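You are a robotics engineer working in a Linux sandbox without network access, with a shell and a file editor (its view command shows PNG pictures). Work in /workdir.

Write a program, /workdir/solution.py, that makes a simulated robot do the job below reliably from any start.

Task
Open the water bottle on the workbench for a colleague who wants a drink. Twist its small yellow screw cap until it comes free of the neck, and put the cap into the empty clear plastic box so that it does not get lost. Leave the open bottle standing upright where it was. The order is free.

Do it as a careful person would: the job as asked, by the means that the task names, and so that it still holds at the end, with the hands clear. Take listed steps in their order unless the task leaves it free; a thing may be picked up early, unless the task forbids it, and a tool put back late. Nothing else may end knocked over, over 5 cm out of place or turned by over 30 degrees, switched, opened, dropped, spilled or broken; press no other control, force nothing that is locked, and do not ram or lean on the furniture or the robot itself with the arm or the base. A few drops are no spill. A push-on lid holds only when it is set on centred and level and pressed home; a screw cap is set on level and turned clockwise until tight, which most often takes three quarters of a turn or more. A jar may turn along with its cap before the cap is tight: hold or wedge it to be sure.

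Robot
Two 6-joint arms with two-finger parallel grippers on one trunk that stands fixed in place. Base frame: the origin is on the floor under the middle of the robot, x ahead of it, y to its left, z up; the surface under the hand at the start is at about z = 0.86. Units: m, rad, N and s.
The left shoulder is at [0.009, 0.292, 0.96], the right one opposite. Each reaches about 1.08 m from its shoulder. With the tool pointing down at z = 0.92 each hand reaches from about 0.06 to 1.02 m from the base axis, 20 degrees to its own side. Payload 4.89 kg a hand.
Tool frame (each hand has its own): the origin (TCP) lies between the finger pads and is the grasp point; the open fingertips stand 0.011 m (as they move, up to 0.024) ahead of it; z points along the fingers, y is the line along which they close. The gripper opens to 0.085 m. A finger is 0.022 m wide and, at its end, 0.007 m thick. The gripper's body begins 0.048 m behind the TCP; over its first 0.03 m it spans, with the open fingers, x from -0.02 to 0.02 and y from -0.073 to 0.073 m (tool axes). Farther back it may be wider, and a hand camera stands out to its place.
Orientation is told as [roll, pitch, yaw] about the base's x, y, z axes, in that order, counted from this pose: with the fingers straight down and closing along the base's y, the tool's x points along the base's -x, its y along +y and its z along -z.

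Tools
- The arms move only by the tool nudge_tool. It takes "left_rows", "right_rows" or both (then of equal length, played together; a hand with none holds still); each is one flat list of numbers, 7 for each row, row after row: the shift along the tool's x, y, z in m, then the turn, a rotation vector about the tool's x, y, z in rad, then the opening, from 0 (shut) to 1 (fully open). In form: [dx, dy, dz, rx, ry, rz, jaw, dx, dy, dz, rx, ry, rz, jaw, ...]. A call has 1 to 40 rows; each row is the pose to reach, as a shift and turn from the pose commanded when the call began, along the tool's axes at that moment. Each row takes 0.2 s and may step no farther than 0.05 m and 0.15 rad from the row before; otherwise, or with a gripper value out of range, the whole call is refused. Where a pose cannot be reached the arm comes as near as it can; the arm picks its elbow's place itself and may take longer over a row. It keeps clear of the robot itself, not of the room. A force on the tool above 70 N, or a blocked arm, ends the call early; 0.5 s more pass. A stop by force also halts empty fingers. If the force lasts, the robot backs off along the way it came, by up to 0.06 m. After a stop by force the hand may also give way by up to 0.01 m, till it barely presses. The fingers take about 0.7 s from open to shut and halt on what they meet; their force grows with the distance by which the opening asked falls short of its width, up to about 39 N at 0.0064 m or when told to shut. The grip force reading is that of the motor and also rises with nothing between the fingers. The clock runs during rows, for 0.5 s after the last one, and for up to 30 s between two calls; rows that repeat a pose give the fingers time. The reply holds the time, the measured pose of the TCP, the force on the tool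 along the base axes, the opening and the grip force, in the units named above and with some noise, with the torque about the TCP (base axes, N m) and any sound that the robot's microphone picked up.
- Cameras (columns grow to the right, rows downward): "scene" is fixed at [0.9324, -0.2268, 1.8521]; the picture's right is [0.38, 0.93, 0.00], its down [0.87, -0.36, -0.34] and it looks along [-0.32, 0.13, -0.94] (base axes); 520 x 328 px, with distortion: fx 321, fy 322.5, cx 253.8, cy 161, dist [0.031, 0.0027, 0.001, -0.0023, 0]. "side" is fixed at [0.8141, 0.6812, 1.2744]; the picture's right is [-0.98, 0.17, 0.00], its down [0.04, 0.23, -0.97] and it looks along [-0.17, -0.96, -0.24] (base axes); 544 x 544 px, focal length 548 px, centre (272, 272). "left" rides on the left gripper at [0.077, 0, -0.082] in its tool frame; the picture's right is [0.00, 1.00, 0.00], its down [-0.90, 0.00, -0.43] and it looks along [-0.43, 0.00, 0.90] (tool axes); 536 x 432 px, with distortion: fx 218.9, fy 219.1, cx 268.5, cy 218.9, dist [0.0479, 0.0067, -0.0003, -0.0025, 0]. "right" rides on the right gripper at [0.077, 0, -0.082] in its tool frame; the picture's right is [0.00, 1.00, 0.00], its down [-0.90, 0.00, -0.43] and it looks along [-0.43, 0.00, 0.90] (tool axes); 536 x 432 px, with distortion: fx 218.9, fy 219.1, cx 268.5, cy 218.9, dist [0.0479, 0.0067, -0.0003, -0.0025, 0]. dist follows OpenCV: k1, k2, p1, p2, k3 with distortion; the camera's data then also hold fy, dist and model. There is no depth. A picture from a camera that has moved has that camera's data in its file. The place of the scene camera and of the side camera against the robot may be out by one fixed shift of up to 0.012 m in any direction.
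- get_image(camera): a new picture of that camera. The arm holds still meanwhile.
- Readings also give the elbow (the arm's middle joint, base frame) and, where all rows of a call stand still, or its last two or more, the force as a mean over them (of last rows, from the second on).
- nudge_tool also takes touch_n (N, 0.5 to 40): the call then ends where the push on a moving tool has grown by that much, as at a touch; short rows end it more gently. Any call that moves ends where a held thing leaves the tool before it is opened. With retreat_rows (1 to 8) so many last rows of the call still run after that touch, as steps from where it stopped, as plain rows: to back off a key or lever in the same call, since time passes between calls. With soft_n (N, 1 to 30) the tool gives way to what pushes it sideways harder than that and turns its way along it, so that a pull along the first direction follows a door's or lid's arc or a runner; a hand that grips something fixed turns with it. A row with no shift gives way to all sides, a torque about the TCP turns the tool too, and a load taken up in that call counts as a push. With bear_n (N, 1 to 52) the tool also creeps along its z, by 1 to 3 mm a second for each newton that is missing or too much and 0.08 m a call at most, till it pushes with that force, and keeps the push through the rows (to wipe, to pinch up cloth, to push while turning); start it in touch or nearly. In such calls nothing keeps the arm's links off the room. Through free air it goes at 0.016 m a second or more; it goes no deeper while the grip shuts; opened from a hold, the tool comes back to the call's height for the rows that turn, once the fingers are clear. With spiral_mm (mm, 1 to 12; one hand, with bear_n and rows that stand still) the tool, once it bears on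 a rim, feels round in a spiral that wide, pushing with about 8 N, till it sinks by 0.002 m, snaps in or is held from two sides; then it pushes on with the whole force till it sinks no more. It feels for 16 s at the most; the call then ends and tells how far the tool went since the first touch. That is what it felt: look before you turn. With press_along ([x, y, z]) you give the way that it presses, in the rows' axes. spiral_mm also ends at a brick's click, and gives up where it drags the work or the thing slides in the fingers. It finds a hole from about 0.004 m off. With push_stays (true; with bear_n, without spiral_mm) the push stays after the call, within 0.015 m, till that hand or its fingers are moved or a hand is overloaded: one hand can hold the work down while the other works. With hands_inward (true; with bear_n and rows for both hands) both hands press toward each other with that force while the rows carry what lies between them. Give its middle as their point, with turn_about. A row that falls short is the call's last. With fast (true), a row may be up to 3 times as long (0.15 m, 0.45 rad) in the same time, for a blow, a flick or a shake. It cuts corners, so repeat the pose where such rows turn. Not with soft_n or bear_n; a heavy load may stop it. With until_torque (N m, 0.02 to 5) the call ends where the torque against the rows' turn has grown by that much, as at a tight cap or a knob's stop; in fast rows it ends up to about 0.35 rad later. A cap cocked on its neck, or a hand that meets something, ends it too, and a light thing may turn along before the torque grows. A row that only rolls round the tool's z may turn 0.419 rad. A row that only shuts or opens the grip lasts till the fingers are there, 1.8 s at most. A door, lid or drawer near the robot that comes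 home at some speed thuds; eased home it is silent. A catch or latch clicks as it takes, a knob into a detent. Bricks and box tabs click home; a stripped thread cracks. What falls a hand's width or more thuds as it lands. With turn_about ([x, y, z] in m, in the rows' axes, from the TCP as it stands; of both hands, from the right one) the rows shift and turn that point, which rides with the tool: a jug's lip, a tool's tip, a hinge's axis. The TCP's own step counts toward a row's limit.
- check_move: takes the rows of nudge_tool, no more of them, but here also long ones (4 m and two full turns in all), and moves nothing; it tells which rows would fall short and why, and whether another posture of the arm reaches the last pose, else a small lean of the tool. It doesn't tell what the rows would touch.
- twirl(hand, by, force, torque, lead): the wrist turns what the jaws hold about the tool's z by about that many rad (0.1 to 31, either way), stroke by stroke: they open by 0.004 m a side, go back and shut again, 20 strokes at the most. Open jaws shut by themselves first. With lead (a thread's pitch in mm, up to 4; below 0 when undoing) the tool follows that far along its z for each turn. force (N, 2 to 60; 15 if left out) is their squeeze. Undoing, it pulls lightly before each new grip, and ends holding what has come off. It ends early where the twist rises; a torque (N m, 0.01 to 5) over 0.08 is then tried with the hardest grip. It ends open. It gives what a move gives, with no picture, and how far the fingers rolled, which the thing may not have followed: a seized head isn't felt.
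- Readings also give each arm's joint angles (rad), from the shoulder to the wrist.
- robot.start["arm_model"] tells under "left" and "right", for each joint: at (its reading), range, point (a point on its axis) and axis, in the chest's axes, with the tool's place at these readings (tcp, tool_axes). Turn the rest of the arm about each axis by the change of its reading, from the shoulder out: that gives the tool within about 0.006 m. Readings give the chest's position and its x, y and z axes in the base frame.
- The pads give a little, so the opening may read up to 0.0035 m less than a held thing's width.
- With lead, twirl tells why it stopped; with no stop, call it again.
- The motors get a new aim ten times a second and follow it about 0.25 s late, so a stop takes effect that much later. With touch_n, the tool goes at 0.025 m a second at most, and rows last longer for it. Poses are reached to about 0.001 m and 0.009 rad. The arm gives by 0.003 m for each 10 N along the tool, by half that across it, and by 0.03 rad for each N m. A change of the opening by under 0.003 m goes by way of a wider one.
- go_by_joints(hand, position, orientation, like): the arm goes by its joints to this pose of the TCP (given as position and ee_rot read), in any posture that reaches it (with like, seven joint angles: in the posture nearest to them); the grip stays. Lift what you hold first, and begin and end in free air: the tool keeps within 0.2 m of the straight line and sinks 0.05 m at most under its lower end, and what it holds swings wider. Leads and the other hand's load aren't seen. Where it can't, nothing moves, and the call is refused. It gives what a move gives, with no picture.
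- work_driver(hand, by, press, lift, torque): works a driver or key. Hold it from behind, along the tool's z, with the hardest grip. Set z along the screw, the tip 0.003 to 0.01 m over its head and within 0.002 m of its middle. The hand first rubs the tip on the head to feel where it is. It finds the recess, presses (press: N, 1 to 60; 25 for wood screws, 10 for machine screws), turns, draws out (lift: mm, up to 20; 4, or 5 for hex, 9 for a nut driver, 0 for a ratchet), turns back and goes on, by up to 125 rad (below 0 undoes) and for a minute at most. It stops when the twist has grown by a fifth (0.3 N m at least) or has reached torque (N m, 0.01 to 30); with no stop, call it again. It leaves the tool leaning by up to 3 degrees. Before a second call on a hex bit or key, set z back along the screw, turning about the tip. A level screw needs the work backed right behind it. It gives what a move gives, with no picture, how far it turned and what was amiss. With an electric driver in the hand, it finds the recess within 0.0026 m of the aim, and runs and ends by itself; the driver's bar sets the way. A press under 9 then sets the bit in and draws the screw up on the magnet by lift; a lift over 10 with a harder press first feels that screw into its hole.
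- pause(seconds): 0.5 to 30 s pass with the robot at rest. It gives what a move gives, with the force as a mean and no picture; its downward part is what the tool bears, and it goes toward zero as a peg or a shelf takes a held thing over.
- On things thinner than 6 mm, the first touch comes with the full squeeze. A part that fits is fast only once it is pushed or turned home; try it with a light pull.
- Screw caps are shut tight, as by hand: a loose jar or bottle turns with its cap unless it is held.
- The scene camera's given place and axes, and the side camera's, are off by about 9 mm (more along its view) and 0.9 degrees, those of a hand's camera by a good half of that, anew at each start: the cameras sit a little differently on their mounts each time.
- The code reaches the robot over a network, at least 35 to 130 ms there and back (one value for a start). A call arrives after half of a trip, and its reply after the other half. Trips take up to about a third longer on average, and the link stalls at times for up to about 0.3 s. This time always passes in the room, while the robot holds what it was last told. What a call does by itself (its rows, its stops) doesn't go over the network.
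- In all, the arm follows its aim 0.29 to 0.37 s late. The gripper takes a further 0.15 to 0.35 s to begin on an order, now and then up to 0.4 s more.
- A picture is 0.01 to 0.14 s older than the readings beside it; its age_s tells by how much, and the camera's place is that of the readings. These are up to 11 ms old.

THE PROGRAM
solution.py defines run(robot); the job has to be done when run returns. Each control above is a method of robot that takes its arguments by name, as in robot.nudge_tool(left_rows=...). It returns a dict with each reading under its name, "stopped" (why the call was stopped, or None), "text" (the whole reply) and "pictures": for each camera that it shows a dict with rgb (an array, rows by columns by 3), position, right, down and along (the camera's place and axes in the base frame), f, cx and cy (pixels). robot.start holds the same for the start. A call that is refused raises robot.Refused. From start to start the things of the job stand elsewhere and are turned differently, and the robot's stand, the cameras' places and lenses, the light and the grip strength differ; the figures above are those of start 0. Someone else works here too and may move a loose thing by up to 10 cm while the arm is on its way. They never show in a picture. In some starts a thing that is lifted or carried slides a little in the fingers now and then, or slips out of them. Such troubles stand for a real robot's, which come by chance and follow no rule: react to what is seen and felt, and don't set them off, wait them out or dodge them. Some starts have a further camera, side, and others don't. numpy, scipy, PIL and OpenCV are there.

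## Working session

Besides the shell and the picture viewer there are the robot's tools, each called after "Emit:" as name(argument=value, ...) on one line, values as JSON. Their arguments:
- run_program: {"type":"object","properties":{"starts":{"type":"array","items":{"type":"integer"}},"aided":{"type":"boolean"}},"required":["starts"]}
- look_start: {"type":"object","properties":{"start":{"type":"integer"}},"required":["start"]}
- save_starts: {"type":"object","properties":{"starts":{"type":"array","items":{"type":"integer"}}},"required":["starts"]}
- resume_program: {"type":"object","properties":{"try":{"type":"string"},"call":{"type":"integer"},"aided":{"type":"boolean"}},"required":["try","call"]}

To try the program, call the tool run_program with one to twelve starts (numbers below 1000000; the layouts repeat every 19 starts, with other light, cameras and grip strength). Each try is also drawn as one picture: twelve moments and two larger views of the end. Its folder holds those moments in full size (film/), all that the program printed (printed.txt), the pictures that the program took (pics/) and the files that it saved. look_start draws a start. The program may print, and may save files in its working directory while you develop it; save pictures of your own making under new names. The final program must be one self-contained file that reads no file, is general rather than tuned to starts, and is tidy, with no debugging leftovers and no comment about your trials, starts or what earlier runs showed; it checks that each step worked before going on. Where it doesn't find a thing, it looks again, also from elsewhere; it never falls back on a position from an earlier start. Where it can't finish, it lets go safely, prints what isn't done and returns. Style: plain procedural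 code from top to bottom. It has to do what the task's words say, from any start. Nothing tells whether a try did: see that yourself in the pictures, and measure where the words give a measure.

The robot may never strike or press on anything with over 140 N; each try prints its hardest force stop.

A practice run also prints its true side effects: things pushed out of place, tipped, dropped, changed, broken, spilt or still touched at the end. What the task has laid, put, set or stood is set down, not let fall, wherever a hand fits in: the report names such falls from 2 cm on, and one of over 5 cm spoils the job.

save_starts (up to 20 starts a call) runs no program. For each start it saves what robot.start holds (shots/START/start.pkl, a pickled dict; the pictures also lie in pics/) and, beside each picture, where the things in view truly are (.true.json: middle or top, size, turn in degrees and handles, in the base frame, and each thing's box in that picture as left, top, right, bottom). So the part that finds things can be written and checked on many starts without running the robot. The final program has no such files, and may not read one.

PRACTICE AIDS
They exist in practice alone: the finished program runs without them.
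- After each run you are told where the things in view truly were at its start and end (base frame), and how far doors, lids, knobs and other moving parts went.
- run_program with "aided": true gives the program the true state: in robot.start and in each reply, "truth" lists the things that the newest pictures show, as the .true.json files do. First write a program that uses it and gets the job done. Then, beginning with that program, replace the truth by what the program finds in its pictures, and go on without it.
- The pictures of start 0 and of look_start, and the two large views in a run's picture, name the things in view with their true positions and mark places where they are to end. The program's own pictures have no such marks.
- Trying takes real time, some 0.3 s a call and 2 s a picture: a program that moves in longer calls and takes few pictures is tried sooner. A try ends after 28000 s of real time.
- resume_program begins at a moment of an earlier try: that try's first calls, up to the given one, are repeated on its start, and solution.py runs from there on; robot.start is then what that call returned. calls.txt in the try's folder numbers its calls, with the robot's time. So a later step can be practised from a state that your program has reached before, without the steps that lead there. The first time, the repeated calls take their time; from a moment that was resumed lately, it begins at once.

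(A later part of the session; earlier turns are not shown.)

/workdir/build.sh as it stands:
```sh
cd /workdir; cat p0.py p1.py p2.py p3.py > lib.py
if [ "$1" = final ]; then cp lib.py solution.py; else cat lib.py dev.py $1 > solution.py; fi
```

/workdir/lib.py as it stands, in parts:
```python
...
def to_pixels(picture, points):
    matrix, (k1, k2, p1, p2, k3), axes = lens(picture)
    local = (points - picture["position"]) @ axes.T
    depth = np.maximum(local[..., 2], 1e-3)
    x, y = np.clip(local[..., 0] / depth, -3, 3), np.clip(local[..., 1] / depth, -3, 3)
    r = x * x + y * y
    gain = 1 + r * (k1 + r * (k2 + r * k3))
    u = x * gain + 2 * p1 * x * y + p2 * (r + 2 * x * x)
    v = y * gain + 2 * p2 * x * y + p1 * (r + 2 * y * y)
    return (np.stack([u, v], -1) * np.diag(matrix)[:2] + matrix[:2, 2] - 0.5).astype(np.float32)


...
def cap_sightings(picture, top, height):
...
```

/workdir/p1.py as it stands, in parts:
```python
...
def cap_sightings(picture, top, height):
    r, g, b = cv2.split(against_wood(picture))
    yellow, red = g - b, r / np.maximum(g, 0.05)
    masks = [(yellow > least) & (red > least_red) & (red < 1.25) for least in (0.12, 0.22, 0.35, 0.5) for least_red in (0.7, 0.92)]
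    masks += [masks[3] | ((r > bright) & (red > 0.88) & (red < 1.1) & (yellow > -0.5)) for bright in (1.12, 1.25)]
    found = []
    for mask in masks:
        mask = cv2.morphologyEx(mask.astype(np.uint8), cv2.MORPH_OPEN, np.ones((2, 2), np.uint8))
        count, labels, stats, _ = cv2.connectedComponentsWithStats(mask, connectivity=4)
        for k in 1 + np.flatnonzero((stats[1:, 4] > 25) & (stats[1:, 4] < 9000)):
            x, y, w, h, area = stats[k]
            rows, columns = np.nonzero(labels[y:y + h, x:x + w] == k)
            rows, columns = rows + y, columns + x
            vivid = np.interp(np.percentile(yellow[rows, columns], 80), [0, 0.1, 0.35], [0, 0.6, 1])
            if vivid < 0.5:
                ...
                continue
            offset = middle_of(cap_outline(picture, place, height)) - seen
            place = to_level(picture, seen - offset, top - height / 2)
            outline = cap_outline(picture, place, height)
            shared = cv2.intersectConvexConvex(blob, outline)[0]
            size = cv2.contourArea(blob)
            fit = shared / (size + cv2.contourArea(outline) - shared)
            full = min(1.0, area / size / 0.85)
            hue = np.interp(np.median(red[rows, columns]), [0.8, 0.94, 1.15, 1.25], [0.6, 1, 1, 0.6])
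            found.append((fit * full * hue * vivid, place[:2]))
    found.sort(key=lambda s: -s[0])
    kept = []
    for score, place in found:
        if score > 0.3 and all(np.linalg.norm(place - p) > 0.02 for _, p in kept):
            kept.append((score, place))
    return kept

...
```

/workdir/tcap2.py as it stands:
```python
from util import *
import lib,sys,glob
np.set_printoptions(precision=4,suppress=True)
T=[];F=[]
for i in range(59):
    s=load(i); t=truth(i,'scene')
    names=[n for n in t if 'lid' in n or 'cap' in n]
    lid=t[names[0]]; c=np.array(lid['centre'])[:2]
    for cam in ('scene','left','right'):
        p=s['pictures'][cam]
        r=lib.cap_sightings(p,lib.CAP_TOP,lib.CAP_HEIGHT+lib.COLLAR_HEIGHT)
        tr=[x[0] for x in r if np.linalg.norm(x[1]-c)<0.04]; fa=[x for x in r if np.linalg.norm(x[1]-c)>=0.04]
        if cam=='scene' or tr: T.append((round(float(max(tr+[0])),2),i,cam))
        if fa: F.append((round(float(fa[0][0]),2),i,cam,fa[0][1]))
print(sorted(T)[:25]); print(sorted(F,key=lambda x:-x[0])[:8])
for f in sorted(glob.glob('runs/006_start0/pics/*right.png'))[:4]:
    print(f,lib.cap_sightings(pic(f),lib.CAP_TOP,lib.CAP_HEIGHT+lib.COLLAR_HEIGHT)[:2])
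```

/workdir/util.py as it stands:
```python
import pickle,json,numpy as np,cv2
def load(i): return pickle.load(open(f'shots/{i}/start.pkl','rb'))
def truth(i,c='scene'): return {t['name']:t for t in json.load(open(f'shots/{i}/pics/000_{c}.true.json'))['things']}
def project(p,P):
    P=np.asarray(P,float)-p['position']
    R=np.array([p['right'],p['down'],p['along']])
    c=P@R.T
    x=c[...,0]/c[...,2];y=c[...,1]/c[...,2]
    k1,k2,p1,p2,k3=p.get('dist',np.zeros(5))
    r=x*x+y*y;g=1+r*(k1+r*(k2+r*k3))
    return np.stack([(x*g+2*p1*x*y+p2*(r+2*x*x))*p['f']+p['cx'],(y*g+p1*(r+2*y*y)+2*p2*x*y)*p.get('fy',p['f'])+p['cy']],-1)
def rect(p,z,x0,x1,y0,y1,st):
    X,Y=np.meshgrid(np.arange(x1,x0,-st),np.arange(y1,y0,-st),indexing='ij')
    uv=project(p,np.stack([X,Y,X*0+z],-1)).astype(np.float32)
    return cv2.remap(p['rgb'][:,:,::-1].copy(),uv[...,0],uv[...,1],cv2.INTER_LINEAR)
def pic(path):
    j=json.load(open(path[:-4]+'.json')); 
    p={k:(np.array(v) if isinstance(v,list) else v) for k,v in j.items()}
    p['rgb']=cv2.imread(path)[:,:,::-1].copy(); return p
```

Emit:
run_program(starts=[19,20,21,22,23,24,25,26,27,28,29,30])

```text
start 19: the program ran to its end; ended at 167 s after 72 calls; force stops 0; side effects: none; picture: runs/009_start19/film.png
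truly, at the start (base frame, m): water bottle middle [0.841, -0.179, 0.966], turned -13.0 degrees; lid middle [0.841, -0.179, 1.07], turned -14.0 degrees; plastic box middle [0.913, -0.017, 0.893], turned -30.0 degrees
truly, at the end (base frame, m): water bottle middle [0.841, -0.18, 0.966], turned -13.0 degrees; lid middle [0.918, -0.018, 0.87], turned -34.0 degrees; plastic box middle [0.913, -0.017, 0.893], turned -30.0 degrees
truly, parts that move: spray trigger turns from 0 (shut) to 17 (open) degrees: -0 at the start, -0 to -0 on the way, -0 at the end; kitchen scale tare button slides from 0 (shut) to 2 (open) mm: -0 at the start, -0 to -0 on the way, -0 at the end
Done: the bottle stands open and its cap lies in the box.

start 20: the program ran to its end; ended at 121 s after 57 calls; force stops 0; side effects: none; picture: runs/009_start20/film.png
truly, at the start (base frame, m): water bottle middle [0.687, -0.011, 0.966], turned 158.0 degrees; lid middle [0.687, -0.011, 1.07], turned 158.0 degrees; plastic box middle [0.922, 0.058, 0.893], turned 87.0 degrees
truly, at the end (base frame, m): water bottle middle [0.688, -0.01, 0.966], turned 160.0 degrees; lid middle [0.943, 0.058, 0.87], turned 114.0 degrees; plastic box middle [0.922, 0.058, 0.893], turned 87.0 degrees
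truly, parts that move: spray trigger turns from 0 (shut) to 17 (open) degrees: -0 at the start, -0 to -0 on the way, -0 at the end
Done: the bottle stands open and its cap lies in the box.

start 21: the program ran to its end; ended at 167 s after 82 calls; force stops 0; side effects: none; picture: runs/009_start21/film.png
truly, at the start (base frame, m): water bottle middle [0.545, -0.199, 0.966], turned -113.0 degrees; lid middle [0.545, -0.199, 1.07], turned -113.0 degrees; plastic box middle [0.534, 0.053, 0.893], turned 6.0 degrees
truly, at the end (base frame, m): water bottle middle [0.545, -0.199, 0.966], turned -113.0 degrees; lid middle [0.532, 0.05, 0.87], turned 86.0 degrees; plastic box middle [0.534, 0.053, 0.893], turned 6.0 degrees
Done: the bottle stands open and its cap lies in the box.

start 22: the program ran to its end; ended at 138 s after 56 calls; force stops 0; side effects: none; picture: runs/009_start22/film.png
truly, at the start (base frame, m): water bottle middle [0.297, 0.002, 0.966], turned -91.0 degrees; lid middle [0.297, 0.002, 1.07], turned -91.0 degrees; plastic box middle [0.913, 0.097, 0.893], turned -53.0 degrees
truly, at the end (base frame, m): water bottle middle [0.297, 0.003, 0.966], turned -92.0 degrees; lid middle [0.901, 0.113, 0.87], turned 82.0 degrees; plastic box middle [0.913, 0.097, 0.893], turned -53.0 degrees
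truly, parts that move: spray trigger turns from 0 (shut) to 17 (open) degrees: -0 at the start, -0 to -0 on the way, -0 at the end
Done: the bottle stands open and its cap lies in the box.

start 23: the program ran to its end; ended at 121 s after 56 calls; force stops 0; side effects: none; picture: runs/009_start23/film.png
truly, at the start (base frame, m): water bottle middle [0.515, -0.083, 0.966], turned 60.0 degrees; lid middle [0.515, -0.083, 1.07], turned 60.0 degrees; plastic box middle [0.866, -0.088, 0.893], turned -111.0 degrees
truly, at the end (base frame, m): water bottle middle [0.516, -0.084, 0.966], turned 60.0 degrees; lid middle [0.868, -0.089, 0.87], turned -109.0 degrees; plastic box middle [0.866, -0.088, 0.893], turned -111.0 degrees
truly, parts that move: spray trigger turns from 0 (shut) to 17 (open) degrees: -0 at the start, -0 to -0 on the way, -0 at the end
Done: the bottle stands open and its cap lies in the box.

start 24: the program ran to its end; ended at 126 s after 57 calls; force stops 0; side effects: none; picture: runs/009_start24/film.png
truly, at the start (base frame, m): water bottle middle [0.598, -0.128, 0.966], turned 23.0 degrees; lid middle [0.598, -0.128, 1.07], turned 22.0 degrees; plastic box middle [0.935, 0.03, 0.893], turned -81.0 degrees
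truly, at the end (base frame, m): water bottle middle [0.598, -0.127, 0.966], turned 23.0 degrees; lid middle [0.958, 0.03, 0.87], turned 4.0 degrees; plastic box middle [0.935, 0.03, 0.893], turned -81.0 degrees
truly, parts that move: spray trigger turns from 0 (shut) to 17 (open) degrees: -0 at the start, -0 to -0 on the way, -0 at the end; kitchen scale tare button slides from 0 (shut) to 2 (open) mm: -0 at the start, -0 to -0 on the way, -0 at the end
Done: the bottle stands open and its cap lies in the box.

start 25: the program ran to its end; ended at 119 s after 50 calls; force stops 0; side effects: none; picture: runs/009_start25/film.png
truly, at the start (base frame, m): water bottle middle [0.516, -0.065, 0.966], turned 104.0 degrees; lid middle [0.516, -0.065, 1.07], turned 104.0 degrees; plastic box middle [0.728, -0.147, 0.893], turned 78.0 degrees
truly, at the end (base frame, m): water bottle middle [0.516, -0.065, 0.966], turned 104.0 degrees; lid middle [0.728, -0.146, 0.87], turned -49.0 degrees; plastic box middle [0.728, -0.147, 0.893], turned 78.0 degrees
truly, parts that move: spray trigger turns from 0 (shut) to 17 (open) degrees: -0 at the start, -0 to -0 on the way, -0 at the end
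Done: the bottle stands open and its cap lies in the box.

start 26: the program ran to its end; ended at 127 s after 54 calls; force stops 0; side effects: none; picture: runs/009_start26/film.png
truly, at the start (base frame, m): water bottle middle [0.594, 0.02, 0.966], turned 121.0 degrees; lid middle [0.594, 0.02, 1.07], turned 121.0 degrees; plastic box middle [0.919, -0.173, 0.893], turned -63.0 degrees
truly, at the end (base frame, m): water bottle middle [0.594, 0.018, 0.966], turned 121.0 degrees; lid middle [0.918, -0.175, 0.87], turned -131.0 degrees; plastic box middle [0.919, -0.173, 0.893], turned -63.0 degrees
truly, parts that move: spray trigger turns from 0 (shut) to 17 (open) degrees: -0 at the start, -0 to -0 on the way, -0 at the end
Done: the bottle stands open and its cap lies in the box.

start 27: the program ran to its end; ended at 123 s after 55 calls; force stops 0; side effects: none; picture: runs/009_start27/film.png
truly, at the start (base frame, m): water bottle middle [0.474, -0.148, 0.966], turned -29.0 degrees; lid middle [0.474, -0.148, 1.07], turned -29.0 degrees; plastic box middle [0.858, -0.13, 0.893], turned 52.0 degrees
truly, at the end (base frame, m): water bottle middle [0.474, -0.148, 0.966], turned -30.0 degrees; lid middle [0.858, -0.133, 0.87], turned 151.0 degrees; plastic box middle [0.858, -0.13, 0.893], turned 52.0 degrees
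truly, parts that move: spray trigger turns from 0 (shut) to 17 (open) degrees: -0 at the start, -0 to -0 on the way, -0 at the end
Done: the bottle stands open and its cap lies in the box.

start 28: the program ran to its end; ended at 120 s after 56 calls; force stops 0; side effects: none; picture: runs/009_start28/film.png
truly, at the start (base frame, m): water bottle middle [0.518, 0.186, 0.966], turned 38.0 degrees; lid middle [0.518, 0.186, 1.07], turned 38.0 degrees; plastic box middle [0.611, -0.056, 0.893], turned -55.0 degrees; kitchen scale tare button middle [0.657, 0.408, 0.879], slid to -0.0 (shut 0.0, open 0.002)
truly, at the end (base frame, m): water bottle middle [0.518, 0.187, 0.966], turned 38.0 degrees; lid middle [0.61, -0.054, 0.87], turned -156.0 degrees; plastic box middle [0.611, -0.056, 0.893], turned -55.0 degrees
truly, parts that move: kitchen scale tare button slides from 0 (shut) to 2 (open) mm: -0 at the start, -0 to -0 on the way, -0 at the end; spray trigger turns from 0 (shut) to 17 (open) degrees: -0 at the start, -0 to -0 on the way, -0 at the end
Done: the bottle stands open and its cap lies in the box.

start 29: the program ran to its end; ended at 119 s after 54 calls; force stops 0; side effects: none; picture: runs/009_start29/film.png
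truly, at the start (base frame, m): water bottle middle [0.644, 0.044, 0.966], turned 147.0 degrees; lid middle [0.644, 0.044, 1.07], turned 147.0 degrees; plastic box middle [0.917, -0.151, 0.893], turned 38.0 degrees; kitchen scale tare button middle [0.757, 0.458, 0.879], slid to -0.0 (shut 0.0, open 0.002)
truly, at the end (base frame, m): water bottle middle [0.644, 0.044, 0.966], turned 147.0 degrees; lid middle [0.901, -0.164, 0.87], turned -24.0 degrees; plastic box middle [0.917, -0.151, 0.893], turned 38.0 degrees
truly, parts that move: kitchen scale tare button slides from 0 (shut) to 2 (open) mm: -0 at the start, -0 to -0 on the way, -0 at the end
Done: the bottle stands open and its cap lies in the box.

start 30: the program ran to its end; ended at 119 s after 52 calls; force stops 0; side effects: none; picture: runs/009_start30/film.png
truly, at the start (base frame, m): water bottle middle [0.566, -0.123, 0.966], turned -98.0 degrees; lid middle [0.566, -0.123, 1.07], turned -98.0 degrees; plastic box middle [0.805, -0.185, 0.893], turned 53.0 degrees
truly, at the end (base frame, m): water bottle middle [0.567, -0.124, 0.966], turned -99.0 degrees; lid middle [0.802, -0.185, 0.87], turned 82.0 degrees; plastic box middle [0.805, -0.185, 0.893], turned 53.0 degrees
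truly, parts that move: spray trigger turns from 0 (shut) to 17 (open) degrees: -0 at the start, -0 to -0 on the way, -0 at the end
Done: the bottle stands open and its cap lies in the box.
```

```bash
cd /workdir && cut -c1-200 runs/009_start21/log.txt | grep -v "look \[" | head -120
```

```text
> find_bottle []
t=0.0 cap_sightings   -> [[0.8741, [ 0.5459 -0.2095]], [0.5000, [ 0.5203 -0.1441]], [0.4615, [ 0.4591 -0.1612]], [0.4347, [ 0.7317 -0.1601]]] 
t=0.0 find_bottle   -> None 
> find_box []
t=0.0 box_sighting   -> [0.8813, [0.5345 0.0437 0.1396]] 
t=0.0 find_box   -> None 
t=0.0 plan_hold   -> [0.0269, -0.1151] 
t=0.0 plan_hold   -> [0.0274, -0.3028] 
t=0.0 choose_twister   -> left 
t=3.9 move [right]  -> None  pos [0.3795, -0.5, 1.27] F [-0.7, 0.2, -0.6] open 0.0849
t=6.8 move [left]  -> None  pos [0.5452, -0.2104, 1.1361] F [1.1, 0.2, 0.8] open 0.085
t=6.8 cap_sightings   -> [[0.5263, [ 0.5502 -0.1977]], [0.3854, [ 0.6063 -0.1877]]] 
> find_bottle [[]]
t=6.8 cap_sightings   -> [[0.4715, [ 0.6504 -0.1623]], [0.4172, [ 0.7311 -0.1596]]] 
t=6.8 cap_sightings   -> [[0.7851, [ 0.5463 -0.2019]], [0.3856, [ 0.6063 -0.1876]]] 
t=6.8 find_bottle   -> None 
t=6.8 plan_hold   -> [0.0270, -0.1022] 
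t=6.8 plan_hold   -> [0.0274, -0.2965] 
t=6.8 choose_twister   -> left 
t=9.4 move [left]  -> None  pos [0.5463, -0.2016, 1.1361] F [0.0, -0.8, -0.1] open 0.085
t=9.4 cap_sightings   -> [[0.8157, [ 0.5462 -0.2025]], [0.3859, [ 0.6063 -0.1826]]] 
t=14.4 move [left]  -> None  pos [0.5466, -0.2016, 1.1362] F [0.0, 0.2, 0.1] open 0.085
t=14.4 cap_sightings   -> [[0.9657, [ 0.5447 -0.1966]], [0.3652, [ 0.6397 -0.2552]], [0.3480, [ 0.5912 -0.2544]], [0.3271, [ 0.6919 -0.2551]]] 
t=18.1 move [left]  -> None  pos [0.5464, -0.2028, 1.1355] F [-0.1, -0.4, -0.4] open 0.085
t=18.1 cap_sightings   -> [[0.9391, [ 0.5464 -0.2003]], [0.3553, [ 0.5957 -0.2149]], [0.3415, [ 0.7765 -0.2186]], [0.3374, [ 0.4897 -0.2131]]] 
t=21.9 move [left]  -> None  pos [0.546, -0.202, 1.1362] F [-0.3, 0.3, -0.1] open 0.085
t=21.9 cap_sightings   -> [[0.9397, [ 0.544  -0.2031]], [0.4069, [ 0.6362 -0.1689]], [0.3978, [ 0.5884 -0.1678]], [0.3746, [ 0.6899 -0.1703]]] 
t=25.5 move [left]  -> None  pos [0.5467, -0.2026, 1.1363] F [0.8, 0.8, -0.3] open 0.085
t=25.5 cap_sightings   -> [[0.6402, [ 0.5414 -0.2003]], [0.3768, [ 0.6341 -0.2068]]] 
t=25.5 box_sighting   -> [1.0000, [0.5355 0.0562 0.1134]] 
t=25.5 box_moved   -> True 
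t=25.5 box_sighting   -> [0.8088, [0.5338 0.0519 0.0873]] 
t=25.5 box_moved   -> True 
t=25.5 box_sighting   -> [0.2633, [ 0.5133 -0.0964  1.597 ]] 
t=25.5 box_moved   -> None 
t=25.5 box_sighting   -> [0.6753, [0.5332 0.0581 0.1134]] 
t=25.5 box_moved   -> True 
t=25.5 gauge_cap   -> True  bottle [ 0.5441 -0.2   ] shift [0.0029 0.0003 0.    ]
> take_hold [right]
t=25.5 plan_hold   -> [0.0271, -0.0974] 
t=31.2 move [right]  -> None  pos [0.4088, -0.1874, 1.1629] F [0.1, 0.7, 0.4] open 0.0849
t=31.2 cap_sightings   -> [[0.7858, [ 0.5443 -0.1991]]] 
t=31.2 gauge_camera   -> None  bottle [ 0.5441 -0.2   ] shift [ 0.    -0.001  0.   ]
t=31.2 box_sighting   -> [0.8579, [0.5346 0.0437 0.1396]] 
t=31.2 box_moved   -> False 
t=31.2 cap_sightings   -> [[0.6011, [ 0.5443 -0.2004]], [0.3717, [ 0.637  -0.2068]]] 
t=34.4 move [right]  -> None  pos [0.4614, -0.1924, 1.0082] F [-0.5, 0.2, -0.1] open 0.0849
t=34.4 cap_sightings   -> [[0.6125, [ 0.5443 -0.2003]], [0.3739, [ 0.6369 -0.2068]]] 
t=37.2 move [right]  -> None  pos [0.5416, -0.1997, 0.9714] F [0.0, -0.3, 0.0] open 0.0849
t=37.2 cap_sightings   -> [[0.5798, [ 0.5445 -0.2002]], [0.3721, [ 0.6369 -0.2068]]] 
> leave_bottle []
t=39.4 move [right]  -> None  pos [0.464, -0.1922, 1.0086] F [-0.2, -0.3, -0.2] open 0.0849
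t=39.4 collar_seen   -> True 
t=41.8 move [right]  -> None  pos [0.4067, -0.1878, 1.1629] F [-1.0, 0.4, 0.2] open 0.0849
t=42.9 move [right]  -> None  pos [0.4097, -0.1873, 1.1628] F [-0.6, 0.6, -0.8] open 0.0849
t=42.9 leave_bottle   -> True 
t=42.9 take_hold   -> False 
t=42.9 plan_hold   -> [0.0271, -0.0974] 
t=42.9 plan_hold   -> [0.0279, -0.2973] 
t=42.9 choose_twister   -> right 
t=49.8 move [left]  -> None  pos [0.3829, 0.5008, 1.2684] F [-0.1, -0.2, 0.2] open 0.085
t=50.9 move [left]  -> None  pos [0.3802, 0.4997, 1.2702] F [0.1, 0.2, -0.4] open 0.085
t=54.2 move [right]  -> None  pos [0.5446, -0.1995, 1.1355] F [0.6, 0.1, 0.7] open 0.0849
t=54.2 cap_sightings   -> [[0.9501, [ 0.5449 -0.2006]], [0.3434, [ 0.593  -0.2181]], [0.3283, [ 0.49   -0.2155]], [0.3193, [ 0.646  -0.2195]]] 
t=59.2 move [right]  -> None  pos [0.5449, -0.2007, 1.1363] F [-0.5, 0.2, 0.1] open 0.0849
t=59.2 cap_sightings   -> [[0.9443, [ 0.5456 -0.1986]], [0.3613, [ 0.6236 -0.2375]]] 
t=62.9 move [right]  -> None  pos [0.5449, -0.2008, 1.1364] F [0.6, -0.4, 0.0] open 0.0849
t=62.9 cap_sightings   -> [[0.9623, [ 0.5453 -0.2   ]], [0.3425, [ 0.6119 -0.2473]], [0.3406, [ 0.511 -0.246]], [0.3325, [ 0.5648 -0.2461]]] 
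t=66.7 move [right]  -> None  pos [0.5451, -0.2008, 1.1352] F [-0.2, -0.1, -0.1] open 0.0849
t=66.7 cap_sightings   -> [[0.9622, [ 0.5442 -0.2005]], [0.3679, [ 0.6008 -0.1856]], [0.3039, [ 0.4921 -0.1797]]] 
t=70.3 move [right]  -> None  pos [0.5452, -0.2003, 1.1362] F [-0.2, 0.3, 0.4] open 0.0849
t=70.3 cap_sightings   -> [[0.9503, [ 0.5435 -0.1991]], [0.3916, [ 0.6584 -0.1739]], [0.3748, [ 0.6119 -0.1724]]] 
t=70.3 box_sighting   -> [0.7195, [0.538  0.0502 0.0873]] 
t=70.3 box_moved   -> True 
t=70.3 box_sighting   -> [0.7400, [0.536  0.05   0.0873]] 
t=70.3 box_moved   -> False 
t=70.3 box_sighting   -> [0.3312, [0.5365 0.0457 0.1222]] 
t=70.3 box_moved   -> None 
t=70.3 box_sighting   -> [0.2917, [ 0.5236 -0.0899  1.5708]] 
t=70.3 box_moved   -> None 
t=70.3 gauge_cap   -> True  bottle [ 0.5446 -0.1995] shift [0.0001 0.0001 0.    ]
> take_hold [left]
t=70.3 plan_hold   -> [0.0279, -0.2964] 
t=75.7 move [left]  -> None  pos [0.4142, -0.1588, 1.1612] F [0.3, -0.3, 0.1] open 0.085
t=76.8 move [left]  -> None  pos [0.4155, -0.16, 1.1644] F [0.4, -0.1, -0.6] open 0.085
t=76.8 cap_sightings   -> [[0.8946, [ 0.5362 -0.1982]]] 
t=76.8 gauge_camera   -> None  bottle [ 0.5446 -0.1995] shift [ 0.0009  0.0014 -0.0004]
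t=76.8 box_sighting   -> [0.8416, [0.5346 0.0437 0.1396]] 
t=76.8 box_moved   -> False 
t=76.8 cap_sightings   -> [[0.9571, [ 0.5445 -0.1995]], [0.3791, [ 0.6592 -0.1742]], [0.3618, [ 0.6128 -0.1727]]] 
t=79.9 move [left]  -> None  pos [0.4658, -0.1757, 1.0067] F [-0.4, -0.8, 0.1] open 0.085
t=79.9 cap_sightings   -> [[0.9595, [ 0.5445 -0.1998]], [0.3815, [ 0.6592 -0.1743]], [0.3625, [ 0.6128 -0.1728]]] 
t=82.8 move [left]  -> None  pos [0.5419, -0.1986, 0.9724] F [-0.4, 0.0, -0.8] open 0.085
t=82.8 cap_sightings   -> [[0.9479, [ 0.5446 -0.1996]], [0.3785, [ 0.6592 -0.1743]], [0.3575, [ 0.6129 -0.1729]]] 
t=84.2 set_jaw [left, 0.0700]  -> 0.0705  pos [0.5419, -0.1986, 0.9724] F [-0.2, 0.3, -0.6] open 0.0705
t=86.3 set_jaw [left, 0]  -> 0.0597  pos [0.5411, -0.1984, 0.9732] F [0.0, -0.3, 3.1] open 0.0597
t=86.3 take_hold   -> True 
> unscrew [right]
t=86.3 cap_sightings   -> [[0.9404, [ 0.5445 -0.2004]], [0.3789, [ 0.6592 -0.1742]], [0.3590, [ 0.6128 -0.1728]]] 
t=91.3 move [right]  -> None  pos [0.5441, -0.1995, 1.1363] F [0.2, -1.0, -0.3] open 0.0849
t=93.0 set_jaw [right, 0]  -> 0.0001  pos [0.5443, -0.1996, 1.1365] F [-0.6, 0.1, 0.0] open 0.0001
t=96.5 move [right] {'touch_n': 3} -> stopped in row 14 (right hand): the force on the tool changed by as much as was asked; the commanded pose now   pos [0.5449, -0.1997, 1.1002] F [0.3, -0.3, 0.0] o
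t=97.5 move [right]  -> None  pos [0.5447, -0.1994, 1.1059] F [-0.1, -0.3, -0.1] open 0.0001
t=99.2 set_jaw [right, 0.0480]  -> 0.0487  pos [0.5443, -0.1999, 1.1065] F [0.5, 0.4, -0.4] open 0.0487
t=100.9 move [right] {'touch_n': 6} -> None  pos [0.5447, -0.1993, 1.0868] F [-0.4, 0.5, 0.2] open 0.0487
t=103.0 set_jaw [right, 0]  -> 0.0312  pos [0.5447, -0.1994, 1.087] F [0.0, 0.0, -0.2] open 0.0312
   ! twirl ['fingers rolled: -5.76', 'strokes: 3', 'stopped: it has come off its thread and is still held'] [[0.6, 0.0, 0.2], 0.0597, [0.5, -1.1, -0.2], 0.0312]
t=127.1 set_jaw [right, 0]  -> 0.0312  pos [0.5447, -0.1995, 1.095] F [0.4, 0.6, 0.6] open 0.0312
t=129.8 move [right] {'touch_n': 8} -> None  pos [0.5452, -0.2002, 1.1362] F [-0.8, 0.0, -0.5] open 0.0312
t=129.8 unscrew   -> None 
> leave_bottle []
t=131.5 set_jaw [left, 0.0670]  -> 0.0666  pos [0.541, -0.1983, 0.9732] F [0.4, 0.3, -0.2] open 0.0666
t=132.9 set_jaw [left, 0.0850]  -> 0.0850  pos [0.541, -0.1983, 0.9732] F [-0.3, 0.1, 1.0] open 0.085
t=135.0 move [left]  -> None  pos [0.4696, -0.1763, 1.0078] F [-0.9, 0.4, 0.2] open 0.085
t=135.0 collar_seen   -> True 
t=137.4 move [left]  -> None  pos [0.4174, -0.1604, 1.1638] F [0.1, -0.7, -0.2] open 0.085
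t=137.4 leave_bottle   -> True 
t=142.3 move [left]  -> None  pos [0.3816, 0.5003, 1.2718] F [-0.4, 0.1, 0.1] open 0.085
t=143.4 move [left]  -> None  pos [0.3797, 0.4999, 1.2702] F [-0.4, 0.6, -0.3] open 0.085
t=143.4 box_sighting   -> [0.8363, [0.5346 0.0437 0.1396]] 
```

```bash
cd /workdir && ls runs/009_start21/pics | grep png | head -24 | tr '\n' ' '; cat > tlow.py <<'E'
# crops of hand pictures where the cap on the bottle scores low
from util import *
import lib,sys,glob,re
np.set_printoptions(precision=4,suppress=True)
L={0:(.841,-.179),1:(.687,-.011),2:(.545,-.199),3:(.297,.002),4:(.515,-.083),5:(.598,-.128),6:(.516,-.065),7:(.594,.02),8:(.474,-.148),9:(.518,.186),10:(.644,.044),11:(.566,-.123),12:(.578,-.072),13:(.579,-.16),14:(.54,-.124),15:(.547,-.081),16:(.509,-.164),17:(.736,-.122),18:(.508,.195)}
out=[]
for d in sorted(glob.glob('runs/0*_start*')):
    if int(d[5:8])<7: continue
    st=int(d.split('start')[1]); b=np.array(L[st%19])
    calls=open(d+'/calls.txt').read().split('\n')
    tw=[int(re.match(r'\s*(\d+)',l).group(1)) for l in calls if 'twirl' in l]
    for f in sorted(glob.glob(d+'/pics/*t.png')):
        n=int(f.split('/')[-1][:3])
        if n==0 or (tw and n>tw[0]): continue
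        p=pic(f)
        if not(1.19<p['position'][2]<1.225 and np.linalg.norm(p['position'][:2]-b)<0.11): continue
        r=[x for x in lib.cap_sightings(p,lib.CAP_TOP,lib.CAP_HEIGHT+lib.COLLAR_HEIGHT) if np.linalg.norm(x[1]-b)<0.025]
        out.append((r[0][0] if r else 0,f,b))
out.sort(key=lambda x:x[0]); print(len(out),np.percentile([o[0] for o in out],[0,1,2,5,10,50]))
ims=[]
for s,f,b in out[:18]:
    p=pic(f);u,v=lib.to_pixels(p,np.array([*b,1.068])).astype(int)
    im=cv2.resize(p['rgb'][v-45:v+45,u-45:u+45,::-1],None,fx=3,fy=3,interpolation=cv2.INTER_CUBIC)
    cv2.putText(im,'%.2f %s'%(s,f[5:-4].replace('/pics/',' ').replace('start','')),(3,14),0,0.45,(0,255,0),1);ims.append(im)
cv2.imwrite('m1.png',np.vstack([np.hstack(ims[i:i+6]) for i in range(0,18,6)]))
E
head -5 runs/009_start21/calls.txt; python3 tlow.py
```

```text
000_left.png 000_right.png 000_scene.png 000_side.png 001_scene.png 002_scene.png 006_left.png 007_scene.png 008_left.png 010_left.png 013_left.png 015_left.png 018_left.png 020_left.png 023_right.png 024_scene.png 025_left.png 027_left.png 030_left.png 032_right.png 040_right.png 043_right.png 045_right.png 048_right.png 1 0.1 s get_image
2 0.2 s get_image
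3 3.9 s nudge_tool
4 6.8 s nudge_tool
5 6.9 s get_image
281 [0.5263 0.6104 0.7288 0.8554 0.8872 0.9466]
```

View /workdir/m1.png

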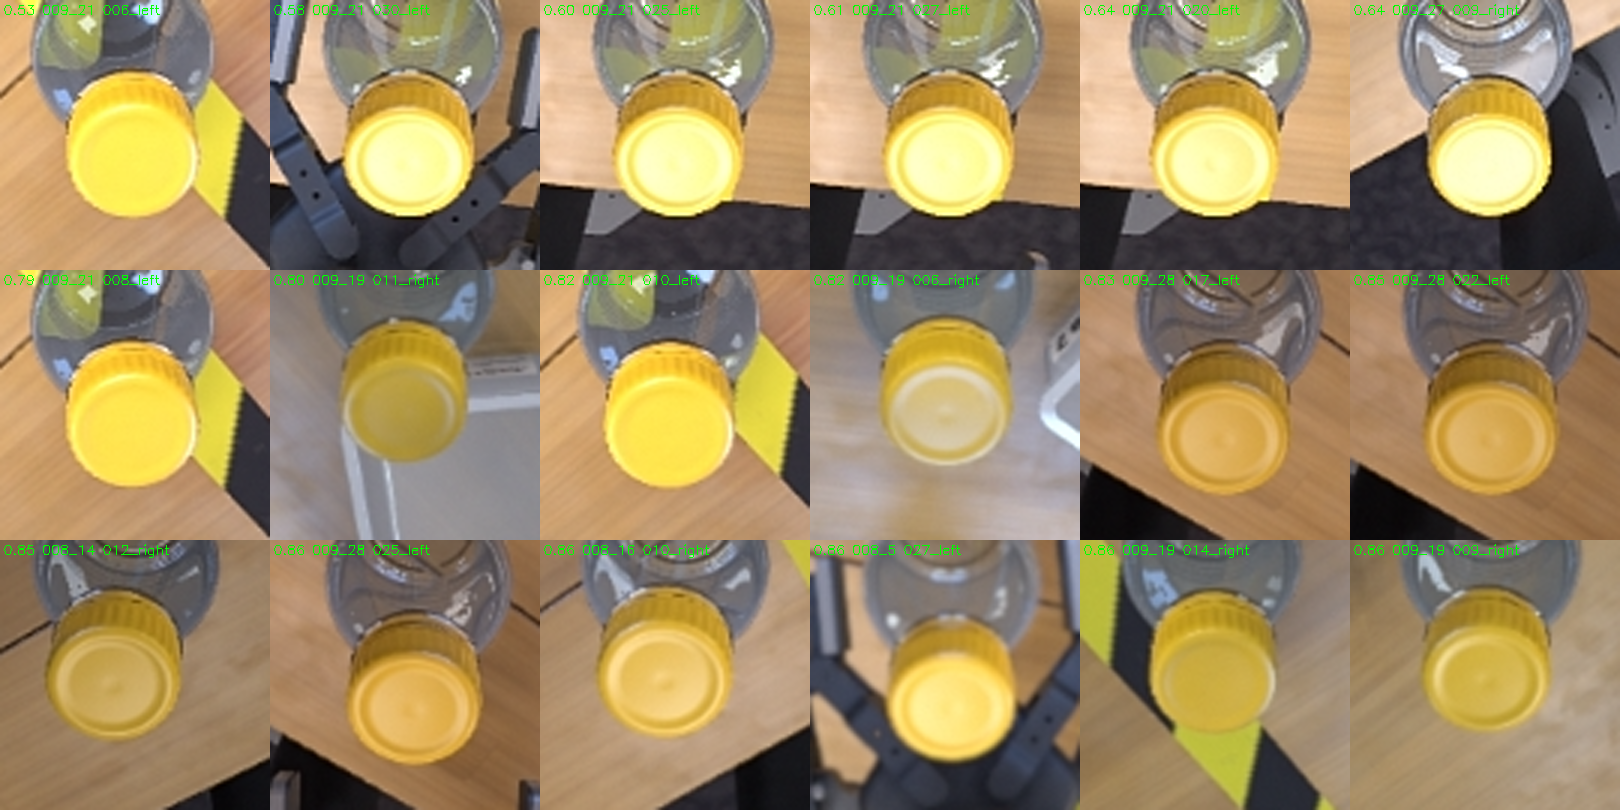

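```bash
cd /workdir && python3 - <<'E'
s=open('p1.py').read()
old=s[s.index("    masks = [(yellow > least)"):s.index("    found = []\n    for mask")]
new='''    redder = np.where(picture["rgb"][..., 0] > 247, np.maximum(red, 1), red)
    masks = [(yellow > least) & (red > least_red) & (red < 1.25)
             for least in (0.12, 0.22, 0.35, 0.5) for least_red in (0.7, 0.84, 0.92, 1.0)]
    masks += [(redder > 0.88) & (((yellow > 0.22) & (red < 1.25)) | ((r > bright) & (red < 1.1) & (yellow > -0.5)))
              for bright in (1.12, 1.25)]
'''
s=s.replace(old,new).replace("np.median(red[rows, columns])","np.median(redder[rows, columns])")
open('p1.py','w').write(s)
E
sh build.sh; python3 tcap2.py | head -2; python3 tlow.py
```

```text
[(0.34, 10, 'right'), (0.39, 19, 'left'), (0.39, 29, 'right'), (0.47, 44, 'left'), (0.49, 41, 'right'), (0.53, 50, 'right'), (0.56, 55, 'right'), (0.58, 0, 'right'), (0.58, 34, 'right'), (0.59, 1, 'right'), (0.59, 10, 'left'), (0.59, 56, 'scene'), (0.62, 14, 'left'), (0.64, 38, 'right'), (0.66, 42, 'left'), (0.66, 57, 'right'), (0.68, 43, 'right'), (0.74, 11, 'left'), (0.76, 51, 'right'), (0.77, 24, 'right'), (0.79, 25, 'left'), (0.8, 52, 'right'), (0.82, 1, 'left'), (0.82, 22, 'scene'), (0.82, 45, 'left')]
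[(0.83, 37, 'right', array([ 0.8277, -0.1609])), (0.8, 5, 'left', array([ 0.8328, -0.1141])), (0.79, 34, 'left', array([ 0.7816, -0.11  ])), (0.78, 33, 'right', array([ 0.8068, -0.2812])), (0.77, 21, 'right', array([ 0.8261, -0.2405])), (0.7, 9, 'scene', array([ 0.8802, -0.1603])), (0.7, 24, 'scene', array([ 1.1101, -0.2704])), (0.7, 56, 'left', array([0.7393, 0.0169]))]
281 [0.7989 0.8434 0.8554 0.8826 0.9078 0.9466]
```

View /workdir/m1.png

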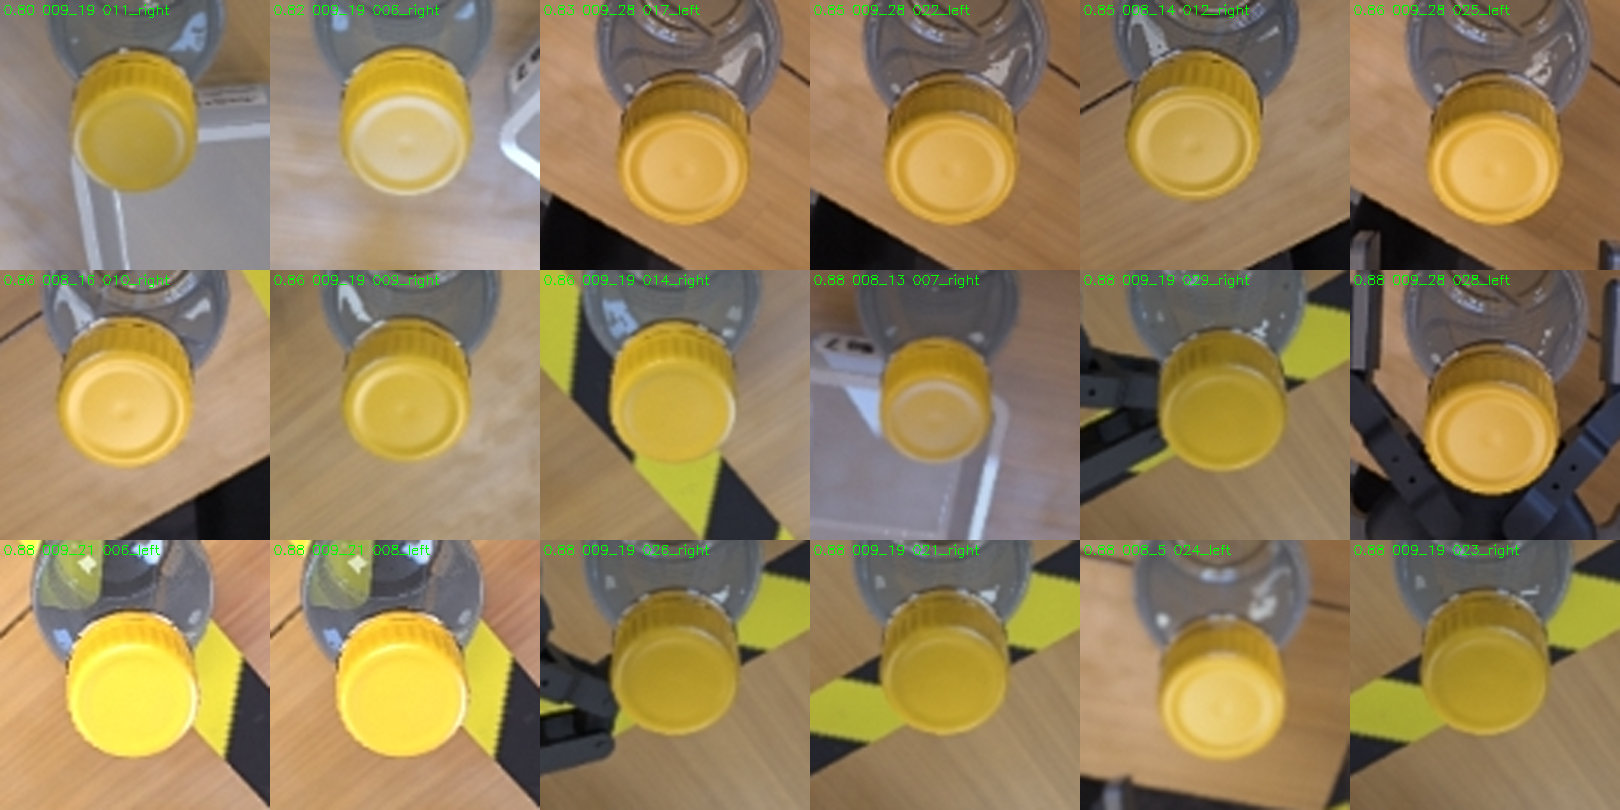

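```bash
cd /workdir && python3 - <<'E'
s=open('p1.py').read()
s=s.replace('''    redder = np.where(picture["rgb"][..., 0] > 247, np.maximum(red, 1), red)
''','''    clipped = picture["rgb"][..., 0] > 247
''').replace("[(redder > 0.88) & (","[((red > 0.88) | clipped) & (")
s=s.replace('''            hue = np.interp(np.median(redder[rows, columns]),''','''            shaded = ~clipped[rows, columns]
            reds = red[rows, columns][shaded] if shaded.mean() > 0.15 else red[rows, columns]
            hue = np.interp(np.median(reds),''')
open('p1.py','w').write(s)
E
sh build.sh; python3 tcap2.py | head -2; python3 tlow.py; python3 - <<'E'
import sys; sys.path.insert(0,'/workdir')
from util import *
import lib
ims=[]
for i,c in ((56,'scene'),(9,'scene'),(24,'scene'),(22,'scene')):
    p=load(i)['pictures'][c]; im=p['rgb'][:,:,::-1].copy()
    for sc,pl in lib.cap_sightings(p,lib.CAP_TOP,0.019)[:2]:
        u,v=lib.to_pixels(p,np.array([*pl,1.067])).astype(int); cv2.circle(im,(u,v),14,(0,0,255),1); cv2.putText(im,'%.2f'%sc,(u+14,v),0,.4,(0,0,255))
    ims.append(cv2.resize(im,(780,492)))
cv2.imwrite('/workdir/m1.png',np.vstack([np.hstack(ims[:2]),np.hstack(ims[2:])]))
E
```

```text
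[(0.34, 10, 'right'), (0.39, 19, 'left'), (0.39, 29, 'right'), (0.47, 44, 'left'), (0.49, 41, 'right'), (0.52, 21, 'right'), (0.53, 50, 'right'), (0.56, 55, 'right'), (0.57, 56, 'scene'), (0.58, 0, 'right'), (0.58, 34, 'right'), (0.59, 1, 'right'), (0.59, 10, 'left'), (0.62, 14, 'left'), (0.64, 38, 'right'), (0.66, 42, 'left'), (0.66, 57, 'right'), (0.68, 43, 'right'), (0.74, 11, 'left'), (0.76, 24, 'right'), (0.76, 51, 'right'), (0.79, 25, 'left'), (0.8, 52, 'right'), (0.82, 1, 'left'), (0.82, 22, 'scene')]
[(0.7, 24, 'scene', array([ 1.1101, -0.2704])), (0.67, 9, 'scene', array([ 0.8792, -0.1598])), (0.66, 21, 'scene', array([ 0.5203, -0.1441])), (0.63, 22, 'scene', array([ 0.4615, -0.0146])), (0.61, 5, 'left', array([ 0.8328, -0.1141])), (0.6, 38, 'scene', array([ 0.6207, -0.2087])), (0.59, 23, 'scene', array([ 0.5162, -0.2129])), (0.59, 26, 'scene', array([ 0.6944, -0.1832]))]
281 [0.6604 0.831  0.8519 0.882  0.9003 0.9464]
```

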